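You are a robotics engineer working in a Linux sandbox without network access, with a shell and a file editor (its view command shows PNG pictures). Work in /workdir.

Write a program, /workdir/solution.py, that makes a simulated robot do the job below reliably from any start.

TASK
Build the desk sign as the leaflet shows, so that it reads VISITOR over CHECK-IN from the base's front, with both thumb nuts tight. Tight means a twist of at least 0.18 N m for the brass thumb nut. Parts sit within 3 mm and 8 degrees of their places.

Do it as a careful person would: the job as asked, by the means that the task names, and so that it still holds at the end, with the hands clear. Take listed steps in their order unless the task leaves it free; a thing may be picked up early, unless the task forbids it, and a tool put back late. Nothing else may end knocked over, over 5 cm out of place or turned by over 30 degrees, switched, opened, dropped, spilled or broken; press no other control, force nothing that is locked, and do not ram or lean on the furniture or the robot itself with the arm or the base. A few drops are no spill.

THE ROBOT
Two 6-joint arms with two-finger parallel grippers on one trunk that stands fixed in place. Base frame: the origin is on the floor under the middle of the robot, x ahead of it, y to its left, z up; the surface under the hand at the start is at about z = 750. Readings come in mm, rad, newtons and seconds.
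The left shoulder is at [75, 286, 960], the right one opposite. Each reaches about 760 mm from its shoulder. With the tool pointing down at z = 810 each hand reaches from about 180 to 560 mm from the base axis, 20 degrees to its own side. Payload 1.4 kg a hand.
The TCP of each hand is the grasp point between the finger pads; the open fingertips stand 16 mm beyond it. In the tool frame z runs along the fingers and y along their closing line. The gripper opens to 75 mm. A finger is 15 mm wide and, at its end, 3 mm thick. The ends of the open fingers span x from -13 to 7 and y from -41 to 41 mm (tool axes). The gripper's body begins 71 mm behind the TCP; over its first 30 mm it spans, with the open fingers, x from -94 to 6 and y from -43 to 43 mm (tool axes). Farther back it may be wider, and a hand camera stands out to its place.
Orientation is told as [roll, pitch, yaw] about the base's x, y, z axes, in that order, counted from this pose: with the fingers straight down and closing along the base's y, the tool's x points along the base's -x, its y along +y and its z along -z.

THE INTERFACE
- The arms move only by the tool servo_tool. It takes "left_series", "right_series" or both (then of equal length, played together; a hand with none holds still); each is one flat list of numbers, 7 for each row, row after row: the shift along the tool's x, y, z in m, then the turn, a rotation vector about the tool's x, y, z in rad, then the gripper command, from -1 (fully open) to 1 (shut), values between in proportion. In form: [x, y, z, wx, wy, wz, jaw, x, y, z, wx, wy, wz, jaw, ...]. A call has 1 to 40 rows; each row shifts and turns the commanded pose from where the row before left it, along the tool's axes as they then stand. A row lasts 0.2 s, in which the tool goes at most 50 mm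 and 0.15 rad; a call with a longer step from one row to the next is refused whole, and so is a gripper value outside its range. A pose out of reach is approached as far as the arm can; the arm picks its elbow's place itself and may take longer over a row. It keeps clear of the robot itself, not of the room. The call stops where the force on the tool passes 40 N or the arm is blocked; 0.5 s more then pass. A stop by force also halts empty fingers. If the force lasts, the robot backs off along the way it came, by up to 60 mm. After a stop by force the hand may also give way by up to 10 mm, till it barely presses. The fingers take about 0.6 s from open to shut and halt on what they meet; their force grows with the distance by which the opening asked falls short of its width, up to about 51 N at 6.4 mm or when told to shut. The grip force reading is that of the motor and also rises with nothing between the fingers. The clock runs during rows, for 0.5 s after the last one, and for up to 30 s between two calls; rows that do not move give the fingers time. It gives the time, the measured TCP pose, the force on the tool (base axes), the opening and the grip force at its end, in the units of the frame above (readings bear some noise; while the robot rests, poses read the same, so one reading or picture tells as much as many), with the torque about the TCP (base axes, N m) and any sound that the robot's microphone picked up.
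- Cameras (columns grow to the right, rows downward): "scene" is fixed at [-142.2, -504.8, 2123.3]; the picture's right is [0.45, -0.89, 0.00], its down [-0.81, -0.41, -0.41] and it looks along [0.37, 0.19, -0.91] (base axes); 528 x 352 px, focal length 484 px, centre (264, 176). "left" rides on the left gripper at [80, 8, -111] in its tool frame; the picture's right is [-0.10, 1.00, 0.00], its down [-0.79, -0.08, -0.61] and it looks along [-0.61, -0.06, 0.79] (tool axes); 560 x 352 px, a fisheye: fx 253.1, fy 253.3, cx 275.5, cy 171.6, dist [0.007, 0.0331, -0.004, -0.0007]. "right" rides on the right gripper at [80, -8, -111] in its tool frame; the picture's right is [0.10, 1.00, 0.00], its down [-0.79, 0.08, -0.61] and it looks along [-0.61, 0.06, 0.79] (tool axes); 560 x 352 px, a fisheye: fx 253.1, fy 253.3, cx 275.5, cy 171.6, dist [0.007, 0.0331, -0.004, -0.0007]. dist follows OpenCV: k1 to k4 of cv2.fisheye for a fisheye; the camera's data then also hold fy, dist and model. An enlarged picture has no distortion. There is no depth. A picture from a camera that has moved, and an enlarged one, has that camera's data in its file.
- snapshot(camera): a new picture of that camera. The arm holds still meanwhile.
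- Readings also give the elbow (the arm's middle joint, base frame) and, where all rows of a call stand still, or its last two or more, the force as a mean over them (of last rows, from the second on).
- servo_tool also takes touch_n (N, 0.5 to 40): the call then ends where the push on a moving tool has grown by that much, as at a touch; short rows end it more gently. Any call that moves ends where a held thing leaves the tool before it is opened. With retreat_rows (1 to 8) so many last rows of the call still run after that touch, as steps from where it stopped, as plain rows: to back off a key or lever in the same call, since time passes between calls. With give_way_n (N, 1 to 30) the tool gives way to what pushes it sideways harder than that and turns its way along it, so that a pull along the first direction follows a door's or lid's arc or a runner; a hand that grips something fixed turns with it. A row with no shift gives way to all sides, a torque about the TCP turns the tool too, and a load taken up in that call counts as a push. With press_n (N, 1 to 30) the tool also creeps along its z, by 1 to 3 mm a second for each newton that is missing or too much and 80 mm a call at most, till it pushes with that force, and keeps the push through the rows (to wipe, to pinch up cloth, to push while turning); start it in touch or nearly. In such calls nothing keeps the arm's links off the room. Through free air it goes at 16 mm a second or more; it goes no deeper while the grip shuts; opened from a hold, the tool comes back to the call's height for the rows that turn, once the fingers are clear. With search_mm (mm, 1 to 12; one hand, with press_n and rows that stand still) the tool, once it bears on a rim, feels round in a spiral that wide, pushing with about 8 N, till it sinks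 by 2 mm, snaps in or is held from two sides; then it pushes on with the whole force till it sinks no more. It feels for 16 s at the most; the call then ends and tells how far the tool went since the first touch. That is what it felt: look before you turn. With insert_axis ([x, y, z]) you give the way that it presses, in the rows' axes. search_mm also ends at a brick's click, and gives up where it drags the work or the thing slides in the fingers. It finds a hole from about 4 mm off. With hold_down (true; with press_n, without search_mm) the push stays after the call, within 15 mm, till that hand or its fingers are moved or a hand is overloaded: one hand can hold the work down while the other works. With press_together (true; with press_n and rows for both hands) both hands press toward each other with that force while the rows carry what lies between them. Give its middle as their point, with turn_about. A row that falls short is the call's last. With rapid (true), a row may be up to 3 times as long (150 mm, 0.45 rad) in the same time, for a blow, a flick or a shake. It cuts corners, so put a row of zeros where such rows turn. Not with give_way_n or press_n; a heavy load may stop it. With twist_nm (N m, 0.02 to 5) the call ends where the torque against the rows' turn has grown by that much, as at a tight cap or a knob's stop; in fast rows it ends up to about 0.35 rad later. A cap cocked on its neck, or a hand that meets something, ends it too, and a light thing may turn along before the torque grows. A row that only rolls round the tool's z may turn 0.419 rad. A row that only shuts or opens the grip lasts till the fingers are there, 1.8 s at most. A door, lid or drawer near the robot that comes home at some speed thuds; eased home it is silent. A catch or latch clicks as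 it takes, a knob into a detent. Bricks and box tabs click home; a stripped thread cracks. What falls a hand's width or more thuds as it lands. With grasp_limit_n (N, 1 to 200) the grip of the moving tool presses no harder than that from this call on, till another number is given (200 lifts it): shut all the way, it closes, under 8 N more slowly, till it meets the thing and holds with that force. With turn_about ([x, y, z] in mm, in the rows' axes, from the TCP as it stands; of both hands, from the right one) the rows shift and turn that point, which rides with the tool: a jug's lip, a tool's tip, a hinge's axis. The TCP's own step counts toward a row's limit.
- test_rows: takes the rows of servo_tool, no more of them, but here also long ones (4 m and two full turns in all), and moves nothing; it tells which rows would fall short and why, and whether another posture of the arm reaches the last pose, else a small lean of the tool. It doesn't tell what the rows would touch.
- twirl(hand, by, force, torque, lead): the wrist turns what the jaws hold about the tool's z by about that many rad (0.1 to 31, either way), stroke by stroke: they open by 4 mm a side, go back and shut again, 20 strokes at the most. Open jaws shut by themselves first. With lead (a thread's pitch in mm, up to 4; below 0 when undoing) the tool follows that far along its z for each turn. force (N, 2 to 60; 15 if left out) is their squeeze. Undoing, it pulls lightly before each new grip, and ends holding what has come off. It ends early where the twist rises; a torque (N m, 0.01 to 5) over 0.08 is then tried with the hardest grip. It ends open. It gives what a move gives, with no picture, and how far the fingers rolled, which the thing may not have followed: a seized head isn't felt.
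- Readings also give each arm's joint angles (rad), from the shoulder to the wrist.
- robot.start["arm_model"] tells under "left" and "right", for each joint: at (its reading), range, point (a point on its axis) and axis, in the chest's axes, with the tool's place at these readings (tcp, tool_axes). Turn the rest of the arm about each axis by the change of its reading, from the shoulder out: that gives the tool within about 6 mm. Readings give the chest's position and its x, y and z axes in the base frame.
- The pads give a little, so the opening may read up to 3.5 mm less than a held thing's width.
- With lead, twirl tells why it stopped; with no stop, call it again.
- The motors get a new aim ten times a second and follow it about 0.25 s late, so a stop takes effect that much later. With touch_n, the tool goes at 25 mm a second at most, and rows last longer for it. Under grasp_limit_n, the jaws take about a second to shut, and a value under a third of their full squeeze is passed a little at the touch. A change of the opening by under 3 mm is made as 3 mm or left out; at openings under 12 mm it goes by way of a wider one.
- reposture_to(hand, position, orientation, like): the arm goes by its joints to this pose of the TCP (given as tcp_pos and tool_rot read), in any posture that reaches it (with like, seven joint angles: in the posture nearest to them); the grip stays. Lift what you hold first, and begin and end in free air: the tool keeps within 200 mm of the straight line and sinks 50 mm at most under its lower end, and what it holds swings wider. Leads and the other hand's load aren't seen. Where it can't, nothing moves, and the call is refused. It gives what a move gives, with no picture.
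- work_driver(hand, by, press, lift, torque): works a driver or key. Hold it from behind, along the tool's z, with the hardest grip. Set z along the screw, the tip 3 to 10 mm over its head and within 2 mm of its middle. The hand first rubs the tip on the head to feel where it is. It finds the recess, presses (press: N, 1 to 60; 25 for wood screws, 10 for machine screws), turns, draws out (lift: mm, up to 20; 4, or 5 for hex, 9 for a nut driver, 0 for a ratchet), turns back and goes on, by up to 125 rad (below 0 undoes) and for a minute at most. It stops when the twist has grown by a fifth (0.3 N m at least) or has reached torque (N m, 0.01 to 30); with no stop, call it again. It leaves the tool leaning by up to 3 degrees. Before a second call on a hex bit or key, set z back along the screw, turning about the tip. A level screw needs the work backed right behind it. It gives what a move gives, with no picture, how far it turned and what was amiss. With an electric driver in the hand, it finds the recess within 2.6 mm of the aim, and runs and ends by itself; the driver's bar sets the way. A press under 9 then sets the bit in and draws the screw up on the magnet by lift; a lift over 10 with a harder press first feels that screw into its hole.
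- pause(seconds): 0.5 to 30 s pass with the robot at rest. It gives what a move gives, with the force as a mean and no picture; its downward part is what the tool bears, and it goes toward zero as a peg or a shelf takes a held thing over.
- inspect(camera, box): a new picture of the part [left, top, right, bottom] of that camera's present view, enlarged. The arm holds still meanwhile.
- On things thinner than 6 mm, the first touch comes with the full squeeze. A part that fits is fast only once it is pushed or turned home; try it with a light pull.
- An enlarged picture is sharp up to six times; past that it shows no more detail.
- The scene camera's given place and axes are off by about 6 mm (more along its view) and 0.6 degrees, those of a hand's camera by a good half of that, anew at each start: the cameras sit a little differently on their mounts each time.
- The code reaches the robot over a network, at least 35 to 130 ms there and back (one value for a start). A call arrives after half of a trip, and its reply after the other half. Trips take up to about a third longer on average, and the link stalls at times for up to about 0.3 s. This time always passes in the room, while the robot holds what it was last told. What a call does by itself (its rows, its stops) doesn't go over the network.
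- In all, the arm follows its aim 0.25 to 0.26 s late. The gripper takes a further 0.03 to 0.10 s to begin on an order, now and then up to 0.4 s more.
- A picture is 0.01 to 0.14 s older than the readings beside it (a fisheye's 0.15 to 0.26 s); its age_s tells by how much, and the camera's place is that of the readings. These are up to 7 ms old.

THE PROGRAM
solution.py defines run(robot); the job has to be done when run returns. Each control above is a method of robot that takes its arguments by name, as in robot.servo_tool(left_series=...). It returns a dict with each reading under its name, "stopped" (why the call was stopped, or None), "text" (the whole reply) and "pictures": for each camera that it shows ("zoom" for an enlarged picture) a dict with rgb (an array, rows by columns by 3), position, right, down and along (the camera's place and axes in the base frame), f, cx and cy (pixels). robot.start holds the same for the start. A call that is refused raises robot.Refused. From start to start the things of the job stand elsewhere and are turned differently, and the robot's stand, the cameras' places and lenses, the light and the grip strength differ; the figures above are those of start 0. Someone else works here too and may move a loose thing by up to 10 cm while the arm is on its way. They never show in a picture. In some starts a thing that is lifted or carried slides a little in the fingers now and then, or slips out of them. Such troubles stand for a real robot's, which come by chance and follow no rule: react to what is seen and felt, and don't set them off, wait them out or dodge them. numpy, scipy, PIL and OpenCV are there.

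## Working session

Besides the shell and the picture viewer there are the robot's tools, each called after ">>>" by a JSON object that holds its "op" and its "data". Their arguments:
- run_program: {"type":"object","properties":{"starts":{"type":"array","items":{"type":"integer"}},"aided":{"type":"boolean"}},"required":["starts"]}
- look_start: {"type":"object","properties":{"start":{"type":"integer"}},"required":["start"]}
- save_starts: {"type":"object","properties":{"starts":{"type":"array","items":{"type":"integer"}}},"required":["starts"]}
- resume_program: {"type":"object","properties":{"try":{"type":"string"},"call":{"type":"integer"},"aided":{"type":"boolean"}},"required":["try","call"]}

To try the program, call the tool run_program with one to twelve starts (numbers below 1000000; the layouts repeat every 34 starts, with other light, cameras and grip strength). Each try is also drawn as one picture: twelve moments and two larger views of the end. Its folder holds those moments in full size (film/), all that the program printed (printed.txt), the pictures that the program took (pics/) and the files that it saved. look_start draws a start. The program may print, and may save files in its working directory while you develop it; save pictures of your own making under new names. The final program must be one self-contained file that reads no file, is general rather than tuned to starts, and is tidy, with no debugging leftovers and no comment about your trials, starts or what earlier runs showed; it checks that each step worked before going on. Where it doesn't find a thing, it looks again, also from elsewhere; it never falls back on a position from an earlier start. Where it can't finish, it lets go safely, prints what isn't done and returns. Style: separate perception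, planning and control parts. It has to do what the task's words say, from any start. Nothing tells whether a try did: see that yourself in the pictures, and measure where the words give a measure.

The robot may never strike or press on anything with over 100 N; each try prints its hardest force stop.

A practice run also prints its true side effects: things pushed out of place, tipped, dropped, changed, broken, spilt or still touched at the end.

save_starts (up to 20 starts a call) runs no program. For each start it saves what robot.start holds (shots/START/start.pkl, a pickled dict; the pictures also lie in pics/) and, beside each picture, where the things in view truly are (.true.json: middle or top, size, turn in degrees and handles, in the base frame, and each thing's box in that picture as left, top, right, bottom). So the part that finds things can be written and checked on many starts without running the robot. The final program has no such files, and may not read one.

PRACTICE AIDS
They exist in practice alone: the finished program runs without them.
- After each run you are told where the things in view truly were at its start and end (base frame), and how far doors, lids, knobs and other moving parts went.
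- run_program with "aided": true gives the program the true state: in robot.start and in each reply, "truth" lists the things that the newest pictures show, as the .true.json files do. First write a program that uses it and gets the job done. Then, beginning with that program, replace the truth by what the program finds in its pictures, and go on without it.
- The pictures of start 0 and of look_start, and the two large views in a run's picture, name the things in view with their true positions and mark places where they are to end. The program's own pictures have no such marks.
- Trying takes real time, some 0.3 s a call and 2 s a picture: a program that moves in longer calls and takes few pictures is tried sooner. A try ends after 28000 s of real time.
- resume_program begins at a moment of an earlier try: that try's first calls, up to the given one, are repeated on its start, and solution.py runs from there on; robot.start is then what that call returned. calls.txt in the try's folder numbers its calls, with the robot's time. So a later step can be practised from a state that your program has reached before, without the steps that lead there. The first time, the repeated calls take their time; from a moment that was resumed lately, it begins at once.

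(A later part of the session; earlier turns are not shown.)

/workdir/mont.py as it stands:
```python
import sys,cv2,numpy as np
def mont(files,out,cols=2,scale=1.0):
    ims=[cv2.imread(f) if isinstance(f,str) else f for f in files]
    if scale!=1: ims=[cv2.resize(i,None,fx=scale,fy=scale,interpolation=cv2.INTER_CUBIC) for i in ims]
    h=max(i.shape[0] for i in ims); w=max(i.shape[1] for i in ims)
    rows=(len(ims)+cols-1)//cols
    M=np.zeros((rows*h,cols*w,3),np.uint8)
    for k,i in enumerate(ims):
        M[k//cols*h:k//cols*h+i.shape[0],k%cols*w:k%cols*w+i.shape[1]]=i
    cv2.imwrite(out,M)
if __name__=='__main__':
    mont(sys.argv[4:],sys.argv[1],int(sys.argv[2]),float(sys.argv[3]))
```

>>> {"op": "run_program", "data": {"starts": [0,1,2,3,4,5,6,7,8,9,10,11], "aided": true}}

```text
start 0: the program ran to its end; ended at 65 s after 48 calls; force stops 0; side effects: none; picture: runs/007_start0/film.png
truly, at the start (base frame, mm): slotted rail middle [465.0, -249.0, 771.0], turned -92.0 degrees; top rail middle [403.0, -247.0, 769.0], turned -92.0 degrees; letter c tile middle [186.0, -86.0, 774.0], turned 82.0 degrees; letter h tile middle [357.0, -541.0, 779.0], turned -90.0 degrees; letter e tile middle [517.0, 153.0, 774.0], turned -179.0 degrees; letter c tile middle [271.0, -726.0, 774.0], turned -159.0 degrees; letter k tile middle [562.0, -603.0, 774.0], turned -175.0 degrees; dash tile middle [344.0, 164.0, 774.0], turned 169.0 degrees; letter i tile middle [350.0, 50.0, 779.0], turned -90.0 degrees; letter n tile middle [153.0, -597.0, 774.0], turned 66.0 degrees; letter v tile middle [287.0, 190.0, 774.0], turned -121.0 degrees; letter i tile middle [432.0, -593.0, 779.0], turned -90.0 degrees; letter s tile middle [425.0, 102.0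, 779.0], turned -90.0 degrees; letter i tile middle [313.0, -691.0, 774.0], turned 169.0 degrees; letter t tile middle [218.0, 56.0, 774.0], turned -65.0 degrees; letter o tile middle [506.0, -478.0, 774.0], turned -56.0 degrees
truly, at the end (base frame, mm): slotted rail middle [465.0, -249.0, 771.0], turned -92.0 degrees; top rail middle [403.0, -247.0, 769.0], turned -92.0 degrees; letter c tile middle [186.0, -86.0, 774.0], turned 82.0 degrees; letter h tile middle [357.0, -541.0, 779.0], turned -90.0 degrees; letter e tile middle [517.0, 153.0, 774.0], turned -179.0 degrees; letter c tile middle [271.0, -726.0, 774.0], turned -159.0 degrees; letter k tile middle [562.0, -603.0, 774.0], turned -175.0 degrees; dash tile middle [344.0, 164.0, 774.0], turned 169.0 degrees; letter i tile middle [350.0, 50.0, 779.0], turned -90.0 degrees; letter n tile middle [153.0, -597.0, 774.0], turned 66.0 degrees; letter v tile middle [287.0, 190.0, 774.0], turned -121.0 degrees; letter s tile middle [425.0, 102.0, 779.0], turned -90.0 degrees; letter i tile middle [313.0, -691.0, 774.0], turned 169.0 degrees; letter t tile middle [218.0, 56.0, 774.0], turned -65.0 degrees; letter o tile middle [506.0, -478.0, 774.0], turned -56.0 degrees; letter r tile middle [466.0, 24.0, 774.0], turned 163.0 degrees

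start 1: the program ran to its end; ended at 64 s after 48 calls; force stops 0; side effects: none; picture: runs/007_start1/film.png
truly, at the start (base frame, mm): slotted rail middle [566.0, -200.0, 771.0], turned -90.0 degrees; top rail middle [504.0, -200.0, 769.0], turned -90.0 degrees; letter c tile middle [317.0, 134.0, 774.0], turned 112.0 degrees; letter h tile middle [449.0, -500.0, 779.0], turned -90.0 degrees; letter e tile middle [592.0, 69.0, 774.0], turned -85.0 degrees; letter c tile middle [289.0, -284.0, 774.0], turned -141.0 degrees; letter k tile middle [661.0, -454.0, 774.0], turned -179.0 degrees; dash tile middle [276.0, 36.0, 774.0], turned 118.0 degrees; letter i tile middle [450.0, 100.0, 779.0], turned -90.0 degrees; letter n tile middle [278.0, -498.0, 774.0], turned -106.0 degrees; letter v tile middle [401.0, 201.0, 764.0], turned 180.0 degrees; letter i tile middle [524.0, -552.0, 779.0], turned -90.0 degrees; letter s tile middle [525.0, 152.0, 779.0], turned -90.0 degrees; letter i tile middle [273.0, -642.0, 774.0], turned -148.0 degrees; letter t tile middle [363.0, 254.0, 774.0], turned -98.0 degrees; letter o tile middle [606.0, -459.0, 774.0], turned 64.0 degrees
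truly, at the end (base frame, mm): slotted rail middle [566.0, -200.0, 771.0], turned -90.0 degrees; top rail middle [504.0, -200.0, 769.0], turned -90.0 degrees; letter c tile middle [317.0, 134.0, 774.0], turned 112.0 degrees; letter h tile middle [449.0, -500.0, 779.0], turned -90.0 degrees; letter e tile middle [592.0, 69.0, 774.0], turned -85.0 degrees; letter c tile middle [289.0, -284.0, 774.0], turned -141.0 degrees; letter k tile middle [661.0, -454.0, 774.0], turned -179.0 degrees; dash tile middle [276.0, 36.0, 774.0], turned 118.0 degrees; letter i tile middle [450.0, 100.0, 779.0], turned -90.0 degrees; letter n tile middle [278.0, -498.0, 774.0], turned -106.0 degrees; letter v tile middle [401.0, 201.0, 764.0], turned 180.0 degrees; letter i tile middle [524.0, -552.0, 779.0], turned -90.0 degrees; letter s tile middle [525.0, 152.0, 779.0], turned -90.0 degrees; letter i tile middle [273.0, -642.0, 774.0], turned -148.0 degrees; letter t tile middle [363.0, 254.0, 774.0], turned -98.0 degrees; letter o tile middle [606.0, -459.0, 774.0], turned 64.0 degrees

start 2: the program ran to its end; ended at 67 s after 48 calls; force stops 0; side effects: none; picture: runs/007_start2/film.png
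truly, at the start (base frame, mm): slotted rail middle [515.0, -266.0, 771.0], turned -89.0 degrees; top rail middle [453.0, -267.0, 769.0], turned -89.0 degrees; letter c tile middle [420.0, 186.0, 774.0], turned -167.0 degrees; letter h tile middle [396.0, -547.0, 779.0], turned -96.0 degrees; letter e tile middle [610.0, 36.0, 774.0], turned 16.0 degrees; letter c tile middle [253.0, -541.0, 774.0], turned 59.0 degrees; letter k tile middle [589.0, -628.0, 774.0], turned -43.0 degrees; dash tile middle [198.0, 128.0, 774.0], turned 129.0 degrees; letter i tile middle [400.0, 50.0, 779.0], turned -90.0 degrees; letter n tile middle [264.0, -318.0, 774.0], turned -53.0 degrees; letter v tile middle [283.0, -113.0, 774.0], turned -158.0 degrees; letter i tile middle [465.0, -606.0, 779.0], turned -96.0 degrees; letter s tile middle [475.0, 102.0, 779.0], turned -90.0 degrees; letter i tile middle [346.0, -636.0, 774.0], turned 172.0 degrees; letter t tile middle [235.0, -79.0, 774.0], turned 67.0 degrees; letter o tile middle [539.0, -583.0, 774.0], turned 106.0 degrees
truly, at the end (base frame, mm): slotted rail middle [515.0, -266.0, 771.0], turned -89.0 degrees; top rail middle [453.0, -267.0, 769.0], turned -89.0 degrees; letter c tile middle [420.0, 186.0, 774.0], turned -167.0 degrees; letter h tile middle [396.0, -547.0, 779.0], turned -96.0 degrees; letter e tile middle [610.0, 36.0, 774.0], turned 16.0 degrees; letter c tile middle [253.0, -541.0, 774.0], turned 59.0 degrees; letter k tile middle [589.0, -628.0, 774.0], turned -43.0 degrees; dash tile middle [198.0, 128.0, 774.0], turned 129.0 degrees; letter i tile middle [400.0, 50.0, 779.0], turned -90.0 degrees; letter n tile middle [264.0, -318.0, 774.0], turned -53.0 degrees; letter v tile middle [283.0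, -113.0, 774.0], turned -158.0 degrees; letter i tile middle [465.0, -606.0, 779.0], turned -96.0 degrees; letter s tile middle [475.0, 102.0, 779.0], turned -90.0 degrees; letter i tile middle [346.0, -636.0, 774.0], turned 172.0 degrees; letter t tile middle [235.0, -79.0, 774.0], turned 67.0 degrees; letter o tile middle [539.0, -583.0, 774.0], turned 106.0 degrees

start 3: the program ran to its end; ended at 64 s after 48 calls; force stops 0; side effects: none; picture: runs/007_start3/film.png
truly, at the start (base frame, mm): slotted rail middle [567.0, -183.0, 771.0], turned -92.0 degrees; top rail middle [505.0, -181.0, 769.0], turned -92.0 degrees; letter c tile middle [415.0, 267.0, 774.0], turned 15.0 degrees; letter h tile middle [444.0, -484.0, 779.0], turned -93.0 degrees; letter e tile middle [574.0, 14.0, 774.0], turned 18.0 degrees; letter c tile middle [255.0, -279.0, 774.0], turned 32.0 degrees; letter k tile middle [665.0, -505.0, 774.0], turned -71.0 degrees; dash tile middle [375.0, 152.0, 779.0], turned -90.0 degrees; letter i tile middle [450.0, 100.0, 779.0], turned -90.0 degrees; letter n tile middle [309.0, -289.0, 774.0], turned -24.0 degrees; letter v tile middle [309.0, -102.0, 774.0], turned -150.0 degrees; letter i tile middle [516.0, -540.0, 779.0], turned -93.0 degrees; letter s tile middle [525.0, 152.0, 779.0], turned -90.0 degrees; letter i tile middle [437.0, -634.0, 774.0], turned -39.0 degrees; letter t tile middle [254.0, -143.0, 774.0], turned 178.0 degrees; letter o tile middle [546.0, -378.0, 774.0], turned -164.0 degrees
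truly, at the end (base frame, mm): slotted rail middle [567.0, -183.0, 771.0], turned -92.0 degrees; top rail middle [505.0, -181.0, 769.0], turned -92.0 degrees; letter c tile middle [415.0, 267.0, 774.0], turned 15.0 degrees; letter h tile middle [444.0, -484.0, 779.0], turned -93.0 degrees; letter e tile middle [574.0, 14.0, 774.0], turned 18.0 degrees; letter c tile middle [255.0, -279.0, 774.0], turned 32.0 degrees; letter k tile middle [665.0, -505.0, 774.0], turned -71.0 degrees; dash tile middle [375.0, 152.0, 779.0], turned -90.0 degrees; letter i tile middle [450.0, 100.0, 779.0], turned -90.0 degrees; letter n tile middle [309.0, -289.0, 774.0], turned -24.0 degrees; letter v tile middle [309.0, -102.0, 774.0], turned -150.0 degrees; letter i tile middle [516.0, -540.0, 779.0], turned -93.0 degrees; letter s tile middle [525.0, 152.0, 779.0], turned -90.0 degrees; letter i tile middle [437.0, -634.0, 774.0], turned -39.0 degrees; letter t tile middle [254.0, -143.0, 774.0], turned 178.0 degrees; letter o tile middle [546.0, -378.0, 774.0], turned -164.0 degrees

start 4: the program ran to its end; ended at 66 s after 48 calls; force stops 0; side effects: none; picture: runs/007_start4/film.png
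truly, at the start (base frame, mm): slotted rail middle [528.0, -176.0, 771.0], turned 95.0 degrees; top rail middle [454.0, -200.0, 769.0], turned -90.0 degrees; letter c tile middle [196.0, 117.0, 774.0], turned 150.0 degrees; letter h tile middle [399.0, -500.0, 779.0], turned -90.0 degrees; letter e tile middle [578.0, 148.0, 774.0], turned 143.0 degrees; letter c tile middle [416.0, -623.0, 774.0], turned 4.0 degrees; letter k tile middle [599.0, -567.0, 774.0], turned 90.0 degrees; dash tile middle [419.0, 229.0, 774.0], turned -14.0 degrees; letter i tile middle [400.0, 100.0, 779.0], turned -90.0 degrees; letter n tile middle [201.0, -407.0, 774.0], turned 159.0 degrees; letter v tile middle [194.0, -79.0, 774.0], turned 132.0 degrees; letter i tile middle [474.0, -552.0, 779.0], turned -90.0 degrees; letter s tile middle [475.0, 152.0, 779.0], turned -90.0 degrees; letter i tile middle [213.0, -340.0, 774.0], turned 167.0 degrees; letter t tile middle [265.0, -159.0, 774.0], turned -108.0 degrees; letter o tile middle [557.0, -433.0, 774.0], turned 80.0 degrees
truly, at the end (base frame, mm): slotted rail middle [528.0, -176.0, 771.0], turned 95.0 degrees; top rail middle [454.0, -200.0, 769.0], turned -90.0 degrees; letter c tile middle [196.0, 117.0, 774.0], turned 150.0 degrees; letter h tile middle [399.0, -500.0, 779.0], turned -90.0 degrees; letter e tile middle [578.0, 148.0, 774.0], turned 143.0 degrees; letter c tile middle [416.0, -623.0, 774.0], turned 4.0 degrees; letter k tile middle [599.0, -567.0, 774.0], turned 90.0 degrees; dash tile middle [419.0, 229.0, 774.0], turned -14.0 degrees; letter i tile middle [400.0, 100.0, 779.0], turned -90.0 degrees; letter n tile middle [201.0, -407.0, 774.0], turned 159.0 degrees; letter v tile middle [194.0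, -79.0, 774.0], turned 132.0 degrees; letter i tile middle [474.0, -552.0, 779.0], turned -90.0 degrees; letter s tile middle [475.0, 152.0, 779.0], turned -90.0 degrees; letter i tile middle [213.0, -340.0, 774.0], turned 167.0 degrees; letter t tile middle [265.0, -159.0, 774.0], turned -108.0 degrees; letter o tile middle [557.0, -433.0, 774.0], turned 80.0 degrees

start 5: the program ran to its end; ended at 66 s after 48 calls; force stops 0; side effects: none; picture: runs/007_start5/film.png
truly, at the start (base frame, mm): slotted rail middle [516.0, -150.0, 771.0], turned -90.0 degrees; top rail middle [454.0, -150.0, 769.0], turned -90.0 degrees; letter c tile middle [244.0, 169.0, 774.0], turned -66.0 degrees; letter h tile middle [400.0, -449.0, 779.0], turned -93.0 degrees; letter e tile middle [584.0, 92.0, 774.0], turned 25.0 degrees; letter c tile middle [243.0, -409.0, 774.0], turned -49.0 degrees; letter k tile middle [516.0, -410.0, 774.0], turned -56.0 degrees; dash tile middle [217.0, 88.0, 774.0], turned 69.0 degrees; letter i tile middle [400.0, 150.0, 779.0], turned -90.0 degrees; letter n tile middle [267.0, -95.0, 774.0], turned -80.0 degrees; letter v tile middle [356.0, 311.0, 774.0], turned -171.0 degrees; letter i tile middle [472.0, -504.0, 779.0], turned -93.0 degrees; letter s tile middle [475.0, 202.0, 779.0], turned -90.0 degrees; letter i tile middle [239.0, -220.0, 774.0], turned -13.0 degrees; letter t tile middle [256.0, 23.0, 774.0], turned -75.0 degrees; letter o tile middle [532.0, -356.0, 774.0], turned 85.0 degrees
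truly, at the end (base frame, mm): slotted rail middle [516.0, -150.0, 771.0], turned -90.0 degrees; top rail middle [454.0, -150.0, 769.0], turned -90.0 degrees; letter c tile middle [244.0, 169.0, 774.0], turned -66.0 degrees; letter h tile middle [400.0, -449.0, 779.0], turned -93.0 degrees; letter e tile middle [584.0, 92.0, 774.0], turned 25.0 degrees; letter c tile middle [243.0, -409.0, 774.0], turned -49.0 degrees; letter k tile middle [516.0, -410.0, 774.0], turned -56.0 degrees; dash tile middle [217.0, 88.0, 774.0], turned 69.0 degrees; letter i tile middle [400.0, 150.0, 779.0], turned -90.0 degrees; letter n tile middle [267.0, -95.0, 774.0], turned -80.0 degrees; letter v tile middle [356.0, 311.0, 774.0], turned -171.0 degrees; letter i tile middle [472.0, -504.0, 779.0], turned -93.0 degrees; letter s tile middle [475.0, 202.0, 779.0], turned -90.0 degrees; letter i tile middle [239.0, -220.0, 774.0], turned -13.0 degrees; letter t tile middle [256.0, 23.0, 774.0], turned -75.0 degrees; letter o tile middle [532.0, -356.0, 774.0], turned 85.0 degrees

start 6: the program ran to its end; ended at 64 s after 48 calls; force stops 0; side effects: none; picture: runs/007_start6/film.png
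truly, at the start (base frame, mm): slotted rail middle [466.0, -200.0, 771.0], turned -90.0 degrees; top rail middle [404.0, -200.0, 769.0], turned -90.0 degrees; letter c tile middle [213.0, 135.0, 774.0], turned -4.0 degrees; letter h tile middle [349.0, -500.0, 779.0], turned -90.0 degrees; letter e tile middle [496.0, 26.0, 774.0], turned -67.0 degrees; letter c tile middle [319.0, -612.0, 774.0], turned 14.0 degrees; letter k tile middle [517.0, -536.0, 774.0], turned 166.0 degrees; dash tile middle [211.0, 51.0, 774.0], turned 29.0 degrees; letter i tile middle [350.0, 100.0, 779.0], turned -90.0 degrees; letter n tile middle [368.0, -611.0, 774.0], turned 39.0 degrees; letter v tile middle [243.0, 255.0, 774.0], turned 94.0 degrees; letter i tile middle [424.0, -552.0, 779.0], turned -90.0 degrees; letter s tile middle [425.0, 152.0, 779.0], turned -90.0 degrees; letter i tile middle [349.0, -552.0, 779.0], turned -90.0 degrees; letter t tile middle [222.0, -250.0, 774.0], turned 147.0 degrees; letter o tile middle [493.0, -414.0, 774.0], turned -163.0 degrees
truly, at the end (base frame, mm): slotted rail middle [466.0, -200.0, 771.0], turned -90.0 degrees; top rail middle [404.0, -200.0, 769.0], turned -90.0 degrees; letter c tile middle [213.0, 135.0, 774.0], turned -4.0 degrees; letter h tile middle [349.0, -500.0, 779.0], turned -90.0 degrees; letter e tile middle [496.0, 26.0, 774.0], turned -67.0 degrees; letter c tile middle [319.0, -612.0, 774.0], turned 14.0 degrees; letter k tile middle [517.0, -536.0, 774.0], turned 166.0 degrees; dash tile middle [211.0, 51.0, 774.0], turned 29.0 degrees; letter i tile middle [350.0, 100.0, 779.0], turned -90.0 degrees; letter n tile middle [368.0, -611.0, 774.0], turned 39.0 degrees; letter v tile middle [243.0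, 255.0, 774.0], turned 94.0 degrees; letter i tile middle [424.0, -552.0, 779.0], turned -90.0 degrees; letter s tile middle [425.0, 152.0, 779.0], turned -90.0 degrees; letter i tile middle [349.0, -552.0, 779.0], turned -90.0 degrees; letter t tile middle [222.0, -250.0, 774.0], turned 147.0 degrees; letter o tile middle [493.0, -414.0, 774.0], turned -163.0 degrees

start 7: the program ran to its end; ended at 65 s after 48 calls; force stops 0; side effects: none; picture: runs/007_start7/film.png
truly, at the start (base frame, mm): slotted rail middle [567.0, -248.0, 771.0], turned -86.0 degrees; top rail middle [505.0, -252.0, 769.0], turned -86.0 degrees; letter c tile middle [292.0, 73.0, 774.0], turned -154.0 degrees; letter h tile middle [440.0, -537.0, 779.0], turned -90.0 degrees; letter e tile middle [597.0, 15.0, 774.0], turned 81.0 degrees; letter c tile middle [327.0, -307.0, 774.0], turned -155.0 degrees; letter k tile middle [627.0, -487.0, 774.0], turned -5.0 degrees; dash tile middle [295.0, -26.0, 774.0], turned 81.0 degrees; letter i tile middle [455.0, 58.0, 779.0], turned -93.0 degrees; letter n tile middle [406.0, -669.0, 774.0], turned -37.0 degrees; letter v tile middle [380.0, 62.0, 779.0], turned -93.0 degrees; letter i tile middle [515.0, -588.0, 779.0], turned -90.0 degrees; letter s tile middle [532.0, 107.0, 779.0], turned -93.0 degrees; letter i tile middle [310.0, -670.0, 774.0], turned -70.0 degrees; letter t tile middle [285.0, -239.0, 774.0], turned 165.0 degrees; letter o tile middle [572.0, -551.0, 774.0], turned -122.0 degrees
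truly, at the end (base frame, mm): slotted rail middle [567.0, -248.0, 771.0], turned -86.0 degrees; top rail middle [505.0, -252.0, 769.0], turned -86.0 degrees; letter c tile middle [292.0, 73.0, 774.0], turned -154.0 degrees; letter h tile middle [440.0, -537.0, 779.0], turned -90.0 degrees; letter e tile middle [597.0, 15.0, 774.0], turned 81.0 degrees; letter c tile middle [327.0, -307.0, 774.0], turned -155.0 degrees; letter k tile middle [627.0, -487.0, 774.0], turned -5.0 degrees; dash tile middle [295.0, -26.0, 774.0], turned 81.0 degrees; letter i tile middle [455.0, 58.0, 779.0], turned -93.0 degrees; letter n tile middle [406.0, -669.0, 774.0], turned -37.0 degrees; letter v tile middle [380.0, 62.0, 779.0], turned -93.0 degrees; letter i tile middle [515.0, -588.0, 779.0], turned -90.0 degrees; letter s tile middle [532.0, 107.0, 779.0], turned -93.0 degrees; letter i tile middle [310.0, -670.0, 774.0], turned -70.0 degrees; letter t tile middle [285.0, -239.0, 774.0], turned 165.0 degrees; letter o tile middle [572.0, -551.0, 774.0], turned -122.0 degrees

start 8: the program ran to its end; ended at 69 s after 48 calls; force stops 0; side effects: none; picture: runs/007_start8/film.png
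truly, at the start (base frame, mm): slotted rail middle [516.0, -245.0, 771.0], turned -87.0 degrees; top rail middle [454.0, -247.0, 769.0], turned -87.0 degrees; letter c tile middle [351.0, 216.0, 774.0], turned 77.0 degrees; letter h tile middle [399.0, -550.0, 779.0], turned -90.0 degrees; letter e tile middle [596.0, 130.0, 774.0], turned 80.0 degrees; letter c tile middle [225.0, -521.0, 774.0], turned -137.0 degrees; letter k tile middle [438.0, -450.0, 774.0], turned -150.0 degrees; dash tile middle [235.0, -144.0, 774.0], turned 143.0 degrees; letter i tile middle [400.0, 50.0, 779.0], turned -90.0 degrees; letter n tile middle [229.0, -637.0, 774.0], turned -39.0 degrees; letter v tile middle [231.0, -241.0, 774.0], turned -61.0 degrees; letter i tile middle [474.0, -602.0, 779.0], turned -90.0 degrees; letter s tile middle [475.0, 102.0, 779.0], turned -90.0 degrees; letter i tile middle [251.0, -439.0, 774.0], turned -144.0 degrees; letter t tile middle [263.0, -191.0, 774.0], turned 140.0 degrees; letter o tile middle [619.0, -654.0, 774.0], turned -124.0 degrees
truly, at the end (base frame, mm): slotted rail middle [516.0, -245.0, 771.0], turned -87.0 degrees; top rail middle [454.0, -247.0, 769.0], turned -87.0 degrees; letter c tile middle [351.0, 216.0, 774.0], turned 77.0 degrees; letter h tile middle [399.0, -550.0, 779.0], turned -90.0 degrees; letter e tile middle [596.0, 130.0, 774.0], turned 80.0 degrees; letter c tile middle [225.0, -521.0, 774.0], turned -137.0 degrees; letter k tile middle [438.0, -450.0, 774.0], turned -150.0 degrees; dash tile middle [235.0, -144.0, 774.0], turned 143.0 degrees; letter i tile middle [400.0, 50.0, 779.0], turned -90.0 degrees; letter n tile middle [229.0, -637.0, 774.0], turned -39.0 degrees; letter v tile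 middle [231.0, -241.0, 774.0], turned -61.0 degrees; letter i tile middle [474.0, -602.0, 779.0], turned -90.0 degrees; letter s tile middle [475.0, 102.0, 779.0], turned -90.0 degrees; letter i tile middle [251.0, -439.0, 774.0], turned -144.0 degrees; letter t tile middle [263.0, -191.0, 774.0], turned 140.0 degrees; letter o tile middle [619.0, -654.0, 774.0], turned -124.0 degrees

start 9: the program ran to its end; ended at 65 s after 48 calls; force stops 0; side effects: none; picture: runs/007_start9/film.png
truly, at the start (base frame, mm): slotted rail middle [466.0, -200.0, 771.0], turned -90.0 degrees; top rail middle [404.0, -200.0, 769.0], turned -90.0 degrees; letter c tile middle [282.0, 274.0, 774.0], turned 21.0 degrees; letter h tile middle [335.0, -487.0, 779.0], turned -94.0 degrees; letter e tile middle [539.0, 38.0, 774.0], turned 34.0 degrees; letter c tile middle [187.0, -597.0, 774.0], turned 127.0 degrees; letter k tile middle [660.0, -476.0, 774.0], turned 49.0 degrees; dash tile middle [275.0, 152.0, 779.0], turned -90.0 degrees; letter i tile middle [350.0, 100.0, 779.0], turned -90.0 degrees; letter n tile middle [172.0, -495.0, 774.0], turned -53.0 degrees; letter v tile middle [191.0, 132.0, 774.0], turned 75.0 degrees; letter i tile middle [406.0, -545.0, 779.0], turned -94.0 degrees; letter s tile middle [425.0, 152.0, 779.0], turned -90.0 degrees; letter i tile middle [200.0, -326.0, 765.0], turned 18.0 degrees; letter t tile middle [350.0, 48.0, 779.0], turned -90.0 degrees; letter o tile middle [480.0, -598.0, 774.0], turned 88.0 degrees
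truly, at the end (base frame, mm): slotted rail middle [466.0, -200.0, 771.0], turned -90.0 degrees; top rail middle [404.0, -200.0, 769.0], turned -90.0 degrees; letter c tile middle [282.0, 274.0, 774.0], turned 21.0 degrees; letter h tile middle [335.0, -487.0, 779.0], turned -94.0 degrees; letter e tile middle [539.0, 38.0, 774.0], turned 34.0 degrees; letter c tile middle [187.0, -597.0, 774.0], turned 127.0 degrees; letter k tile middle [660.0, -476.0, 774.0], turned 49.0 degrees; dash tile middle [275.0, 152.0, 779.0], turned -90.0 degrees; letter i tile middle [350.0, 100.0, 779.0], turned -90.0 degrees; letter n tile middle [172.0, -495.0, 774.0], turned -53.0 degrees; letter v tile middle [191.0, 132.0, 774.0], turned 75.0 degrees; letter i tile middle [406.0, -545.0, 779.0], turned -94.0 degrees; letter s tile middle [425.0, 152.0, 779.0], turned -90.0 degrees; letter i tile middle [200.0, -326.0, 765.0], turned 18.0 degrees; letter t tile middle [350.0, 48.0, 779.0], turned -90.0 degrees; letter o tile middle [480.0, -598.0, 774.0], turned 88.0 degrees

start 10: the program ran to its end; ended at 65 s after 48 calls; force stops 0; side effects: none; picture: runs/007_start10/film.png
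truly, at the start (base frame, mm): slotted rail middle [567.0, -215.0, 771.0], turned -89.0 degrees; top rail middle [505.0, -216.0, 769.0], turned -89.0 degrees; letter c tile middle [274.0, 98.0, 774.0], turned -43.0 degrees; letter h tile middle [449.0, -500.0, 779.0], turned -90.0 degrees; letter e tile middle [521.0, -20.0, 756.0], turned -17.0 degrees; letter c tile middle [248.0, -481.0, 774.0], turned -151.0 degrees; letter k tile middle [660.0, -427.0, 774.0], turned 73.0 degrees; dash tile middle [432.0, 236.0, 774.0], turned 130.0 degrees; letter i tile middle [450.0, 100.0, 779.0], turned -90.0 degrees; letter n tile middle [466.0, -631.0, 774.0], turned -48.0 degrees; letter v tile middle [276.0, -15.0, 774.0], turned 123.0 degrees; letter i tile middle [524.0, -552.0, 779.0], turned -90.0 degrees; letter s tile middle [525.0, 152.0, 779.0], turned -90.0 degrees; letter i tile middle [257.0, -273.0, 774.0], turned -72.0 degrees; letter t tile middle [426.0, 195.0, 774.0], turned 175.0 degrees; letter o tile middle [667.0, -494.0, 774.0], turned -109.0 degrees
truly, at the end (base frame, mm): slotted rail middle [567.0, -215.0, 771.0], turned -89.0 degrees; top rail middle [505.0, -216.0, 769.0], turned -89.0 degrees; letter c tile middle [274.0, 98.0, 774.0], turned -43.0 degrees; letter h tile middle [449.0, -500.0, 779.0], turned -90.0 degrees; letter e tile middle [521.0, -20.0, 756.0], turned -17.0 degrees; letter c tile middle [248.0, -481.0, 774.0], turned -151.0 degrees; letter k tile middle [660.0, -427.0, 774.0], turned 73.0 degrees; dash tile middle [432.0, 236.0, 774.0], turned 130.0 degrees; letter i tile middle [450.0, 100.0, 779.0], turned -90.0 degrees; letter n tile middle [466.0, -631.0, 774.0], turned -48.0 degrees; letter v tile middle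 [276.0, -15.0, 774.0], turned 123.0 degrees; letter i tile middle [524.0, -552.0, 779.0], turned -90.0 degrees; letter s tile middle [525.0, 152.0, 779.0], turned -90.0 degrees; letter i tile middle [257.0, -273.0, 774.0], turned -72.0 degrees; letter t tile middle [426.0, 195.0, 774.0], turned 175.0 degrees; letter o tile middle [667.0, -494.0, 774.0], turned -109.0 degrees

start 11: the program ran to its end; ended at 67 s after 48 calls; force stops 0; side effects: none; picture: runs/007_start11/film.png
truly, at the start (base frame, mm): slotted rail middle [517.0, -84.0, 771.0], turned -85.0 degrees; top rail middle [455.0, -89.0, 769.0], turned -85.0 degrees; letter c tile middle [266.0, 387.0, 774.0], turned 8.0 degrees; letter h tile middle [399.0, -400.0, 779.0], turned -90.0 degrees; letter e tile middle [578.0, 139.0, 774.0], turned -61.0 degrees; letter c tile middle [350.0, -542.0, 774.0], turned 90.0 degrees; letter k tile middle [541.0, -440.0, 774.0], turned 91.0 degrees; dash tile middle [217.0, 244.0, 774.0], turned -150.0 degrees; letter i tile middle [400.0, 200.0, 779.0], turned -90.0 degrees; letter n tile middle [276.0, -288.0, 774.0], turned -130.0 degrees; letter v tile middle [234.0, 83.0, 774.0], turned 10.0 degrees; letter i tile middle [474.0, -452.0, 779.0], turned -90.0 degrees; letter s tile middle [475.0, 252.0, 779.0], turned -90.0 degrees; letter i tile middle [399.0, -452.0, 779.0], turned -90.0 degrees; letter t tile middle [400.0, 148.0, 779.0], turned -90.0 degrees; letter o tile middle [658.0, -378.0, 774.0], turned 122.0 degrees
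truly, at the end (base frame, mm): slotted rail middle [517.0, -84.0, 771.0], turned -85.0 degrees; top rail middle [455.0, -89.0, 769.0], turned -85.0 degrees; letter c tile middle [266.0, 387.0, 774.0], turned 8.0 degrees; letter h tile middle [399.0, -400.0, 779.0], turned -90.0 degrees; letter e tile middle [578.0, 139.0, 774.0], turned -61.0 degrees; letter c tile middle [350.0, -542.0, 774.0], turned 90.0 degrees; letter k tile middle [541.0, -440.0, 774.0], turned 91.0 degrees; dash tile middle [217.0, 244.0, 774.0], turned -150.0 degrees; letter i tile middle [400.0, 200.0, 779.0], turned -90.0 degrees; letter n tile middle [276.0, -288.0, 774.0], turned -130.0 degrees; letter v tile middle [234.0, 83.0, 774.0], turned 10.0 degrees; letter i tile middle [474.0, -452.0, 779.0], turned -90.0 degrees; letter s tile middle [475.0, 252.0, 779.0], turned -90.0 degrees; letter i tile middle [399.0, -452.0, 779.0], turned -90.0 degrees; letter t tile middle [400.0, 148.0, 779.0], turned -90.0 degrees; letter o tile middle [658.0, -378.0, 774.0], turned 122.0 degrees
```

```bash
df -h /workdir | tail -1; du -sh /workdir/runs
```

```text
/dev/vda        252G  2.0G   80G   3% /
503M	/workdir/runs
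```

```bash
cd /workdir; python3 - <<'EOF'
from dev import *
from mont import mont
d=pickle.load(open('runs/007_start1/data.pkl','rb'))
mont([cv2.resize(cv2.cvtColor(p['rgb'],cv2.COLOR_RGB2BGR),(392,246),interpolation=cv2.INTER_AREA) for p in d['pics']],'v/a.png',4)
EOF
```

```text
(no output)
```

View /workdir/v/a.png

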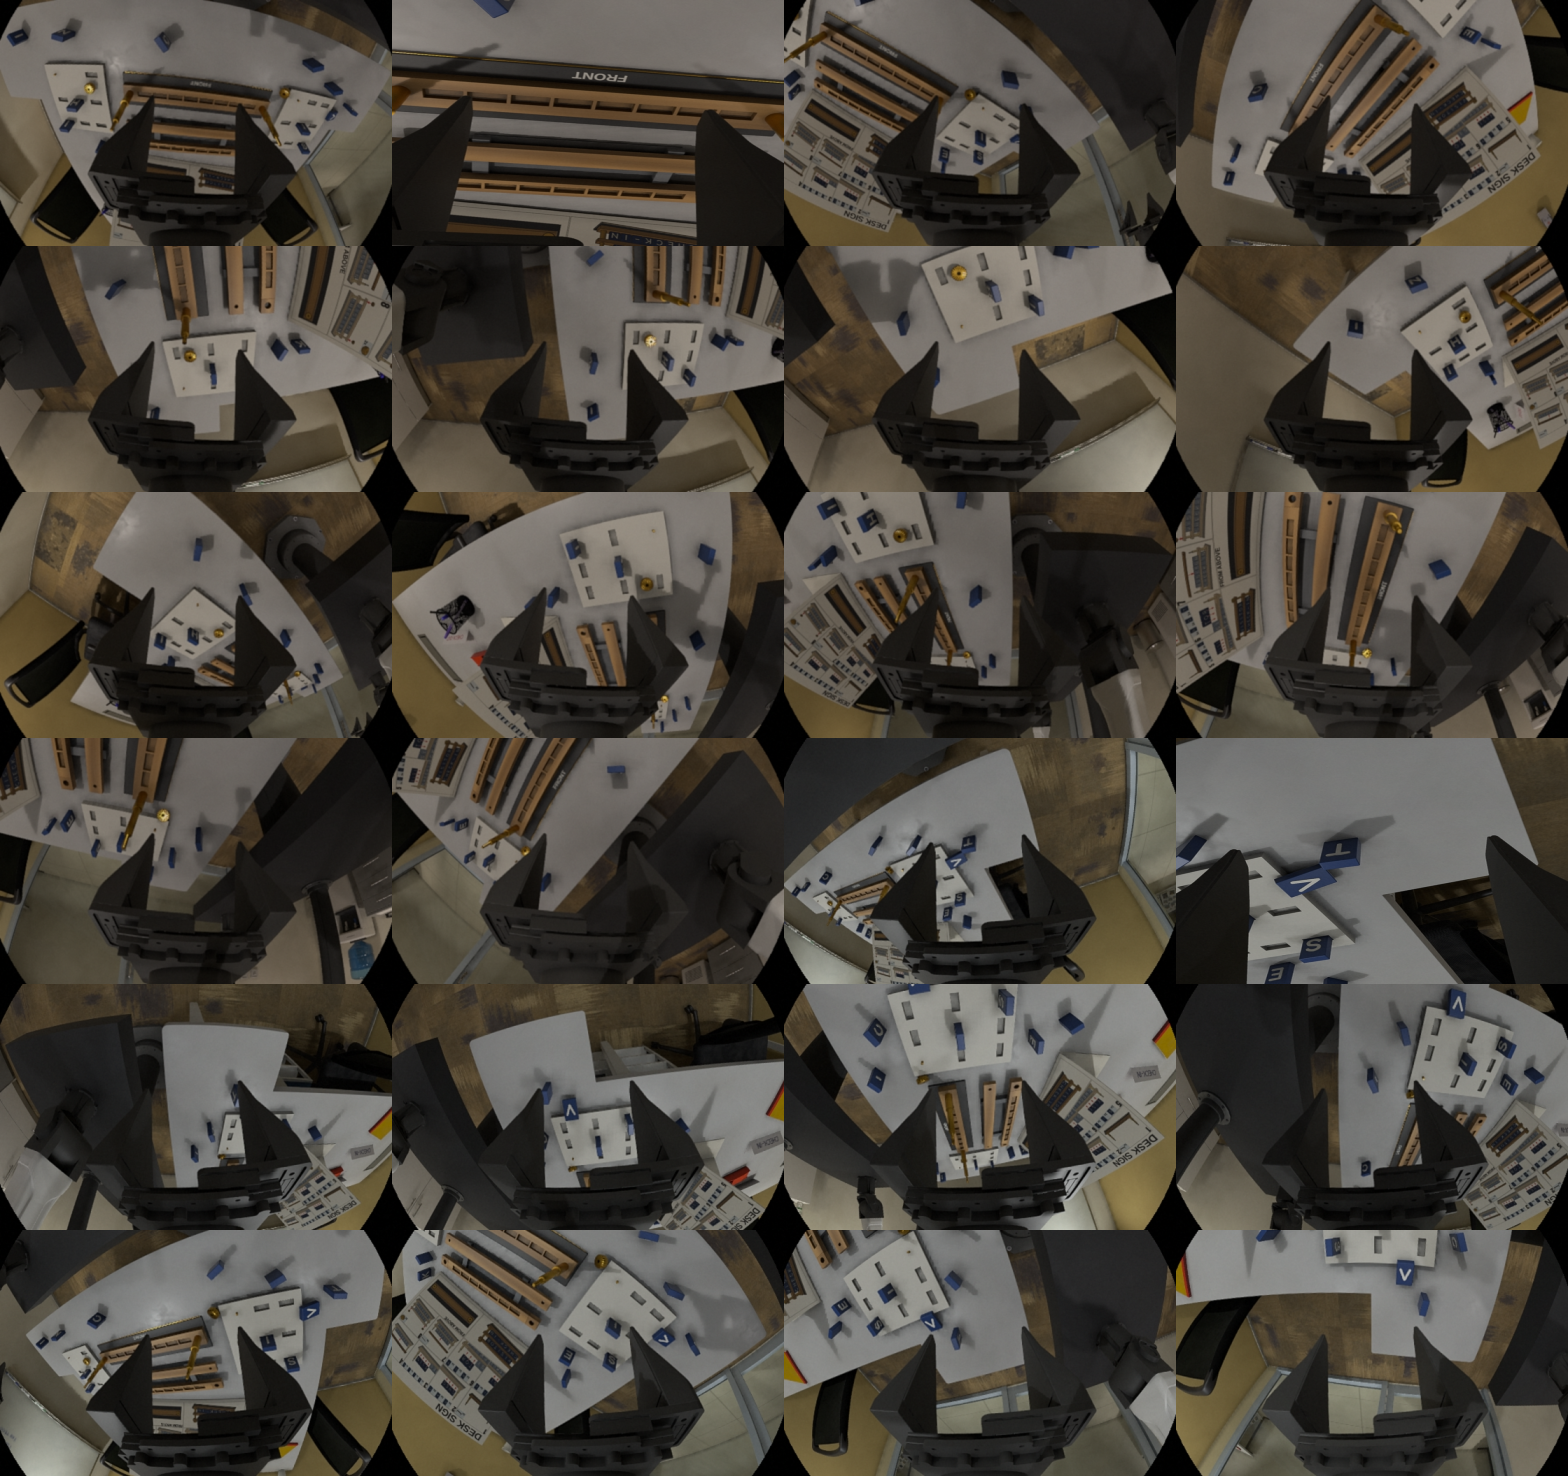

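```bash
cd /workdir && ls && wc -l *.py && cat xl.py && cat views.py && cat solution.py
```

```text
__pycache__
campose.py
dev.py
fitkin.py
k5.pkl
meas.py
mont.py
pics
runs
shots
solution.py
start0
tr.py
v
views.py
xl.py
   62 campose.py
   26 dev.py
   42 fitkin.py
   26 meas.py
   12 mont.py
   15 solution.py
   13 tr.py
    2 views.py
   70 xl.py
  268 total
"""experiment helpers"""
import numpy as np, pickle, time
from scipy.spatial.transform import Rotation as Rot
np.set_printoptions(precision=3,suppress=True,linewidth=200)
R0=np.diag([-1.,1,-1]); SG={'right':1,'left':-1}
def rx(a): c,s=np.cos(a),np.sin(a); return np.array([[1,0,0],[0,c,-s],[0,s,c]])
def ry(a): c,s=np.cos(a),np.sin(a); return np.array([[c,0,s],[0,1,0],[-s,0,c]])
def rz(a): c,s=np.cos(a),np.sin(a); return np.array([[c,-s,0],[s,c,0],[0,0,1]])
def T(R=np.eye(3),p=(0,0,0)):
    M=np.eye(4); M[:3,:3]=R; M[:3,3]=p; return M
def inv(M): return T(M[:3,:3].T,-M[:3,:3].T@M[:3,3])
L1,L2,L3,BEND=264.,252.24,74.,1.811; TOOL=np.array([44,0,166.3])
LO=np.array([-2.5,-1.536,.035,-1.536,-1.536,-2.059]); HI=np.array([2.5,2.059,3.054,1.536,1.536,2.059])
def canon(side,q): s=SG[side]; return np.array([s*q[0],q[1],q[3],q[4],-s*(q[5]-np.pi/2),s*q[6]])
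def fk(side,c):
    a1=c[1]-np.pi/2; a2=c[1]+c[2]-BEND; a3=c[1]+c[2]+c[3]-np.pi/2
    r=20+L1*np.cos(a1)+L2*np.cos(a2)+L3*np.cos(a3); z=960-L1*np.sin(a1)-L2*np.sin(a2)-L3*np.sin(a3)
    R=rz(c[0])@ry(a3-np.pi/2)@rx(c[4])@R0@rz(c[5])
    return T(R,np.array([60+r*np.cos(c[0]),-300*SG[side]+r*np.sin(c[0]),z])+R@TOOL)
def ik(side,M,margin=0.02):
    R=M[:3,:3]; W=M[:3,3]-R@TOOL-[60,-300*SG[side],960]
    az=np.arctan2(W[1],W[0]); Q=rz(-az)@R; z=Q[:,2]
    roll=np.arcsin(np.clip(z[1],-1,1)); th=np.arctan2(-z[0],-z[2]); a3=th+np.pi/2
    S=(ry(th)@rx(roll)@R0).T@Q; spin=np.arctan2(S[1,0],S[0,0])
    r=np.hypot(W[0],W[1])-20-L3*np.cos(a3); h=-W[2]-L3*np.sin(a3)
    k=(r*r+h*h-L1*L1-L2*L2)/(2*L1*L2)
    if abs(k)>1: return None
    b=np.arccos(k); a1=np.arctan2(h,r)-np.arctan2(L2*np.sin(b),L1+L2*np.cos(b)); a2=a1+b
    c=np.array([az,a1+np.pi/2,a2-a1-np.pi/2+BEND,0,roll,spin]); c[3]=a3+np.pi/2-c[1]-c[2]
    return c if np.all(c>LO+margin) and np.all(c<HI-margin) else None
def pose(x,y,z,yaw=0,pitch=0,roll=0):
    "degrees; pitch, roll about the yawed axes"
    return T(rz(np.radians(yaw))@ry(np.radians(pitch))@rx(np.radians(roll))@R0,(x,y,z))
def read(r,side): return T(Rot.from_euler('xyz',r[side+'_tool_rot']).as_matrix()@R0,r[side+'_tcp_pos'])
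class X:
    def __init__(s,robot):
        s.robot=robot; s.last=robot.start; s.cmd={k:read(robot.start,k) for k in SG}; s.jaw={k:-1. for k in SG}; s.log=[]; s.pics=[]
    def q(s,side): return canon(side,s.last[side+'_joint angles'])
    def tcp(s,side): return read(s.last,side)
    def path(s,side,Ms,settle=2,**kw):
        rows=[]; c=s.cmd[side]
        for M in Ms:
            d=inv(c)@M; rows.append([*(d[:3,3]/1000),*Rot.from_matrix(d[:3,:3]).as_rotvec(),s.jaw[side]]); c=M
        rows+=[[0]*6+[s.jaw[side]]]*settle
        for i in range(0,len(rows),40):
            r=s.robot.servo_tool(**{side+'_series':[float(v) for w in rows[i:i+40] for v in w]},**kw); s.last=r
            if r['stopped']: break
        s.cmd[side]=c
        if r['stopped'] or 'short' in r['text']:
            print('STOP',r['stopped'],[l for l in r['text'].split('\n') if 'short' in l]); s.cmd[side]=s.tcp(side)
        s.log.append((side,s.cmd[side],{k:v for k,v in r.items() if k not in('pictures','text')}))
        return r
    def joints(s,side,c1,settle=2,speed=1,**kw):
        c0=ik(side,s.cmd[side],-1)
        for n in range(1,200):
            Ms=[fk(side,c0+(c1-c0)*i/n) for i in range(n+1)]
            D=[inv(a)@b for a,b in zip(Ms,Ms[1:])]
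            if all(np.linalg.norm(d[:3,3])<45*speed and Rot.from_matrix(d[:3,:3]).magnitude()<.14*speed for d in D): break
        return s.path(side,Ms[1:],settle,**kw)
    def line(s,side,M,step=40,settle=2,**kw):
        A=s.cmd[side]; w=Rot.from_matrix(M[:3,:3]@A[:3,:3].T).as_rotvec(); d=M[:3,3]-A[:3,3]
        n=int(max(1,np.ceil(np.linalg.norm(d)/step),np.ceil(np.linalg.norm(w)/.14)))
        return s.path(side,[T(Rot.from_rotvec(w*i/n).as_matrix()@A[:3,:3],A[:3,3]+d*i/n) for i in range(1,n+1)],settle,**kw)
    def grip(s,side,gap,**kw):
        s.jaw[side]=float(np.clip(1-2*gap/75,-1,1)); return s.path(side,[],3,**kw)
    def snap(s,side,tag='',box=None):
        r=s.robot.snapshot(camera=side) if box is None else s.robot.inspect(camera=side,box=[float(b) for b in box])
        p=dict(r['pictures'][side if box is None else 'zoom']); p.update(side=side,tag=tag,truth=r.get('truth'),reading={k:v for k,v in s.last.items() if k not in('pictures','text','truth')},cmd=s.cmd.get(side))
        s.pics.append(p); return p
    def save(s): pickle.dump(dict(log=s.log,pics=s.pics),open('data.pkl','wb'))
RIGHT=[(290,-230,985,0,0,0),(250,-60,975,30,-8,0),(400,-120,975,-60,0,15),(430,-330,965,-105,0,0),(260,-380,985,-100,10,0),(400,-500,965,-115,0,10),(220,-560,975,-50,-5,0),(260,-660,975,35,0,0),(470,-540,975,65,5,-12),(250,-440,960,75,-10,0),(430,-300,950,95,0,0),(330,-140,945,100,-20,0),(250,-230,985,115,10,-15)]
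LEFT=[(440,220,975,95,0,-10),(270,160,985,75,0,0),(380,40,975,40,0,-12),(290,30,985,-15,0,-10),(260,130,960,-80,0,0),(450,130,960,-90,-15,10),(460,330,975,-95,10,0),(260,400,975,-85,0,0),(240,330,985,-20,0,0)]
import sys; sys.path.insert(0,'/workdir')
from xl import *
from views import *
def run(robot):
    x=X(robot)
    try:
        x.joints('left',ik('left',pose(200,520,985,55)),0)
        for i,v in enumerate(RIGHT):
            x.joints('right',ik('right',pose(*v)),3); x.snap('right',f'R{i}')
            if i==0: x.snap('right','fingers',[185,90,375,230])
        x.joints('right',ik('right',pose(200,-520,985,-55)),0)
        for i,v in enumerate(LEFT[::-1]):
            x.joints('left',ik('left',pose(*v)),3); x.snap('left',f'L{i}')
            if i==0: x.snap('left','fingers',[185,90,375,230])
    finally: x.save()
```

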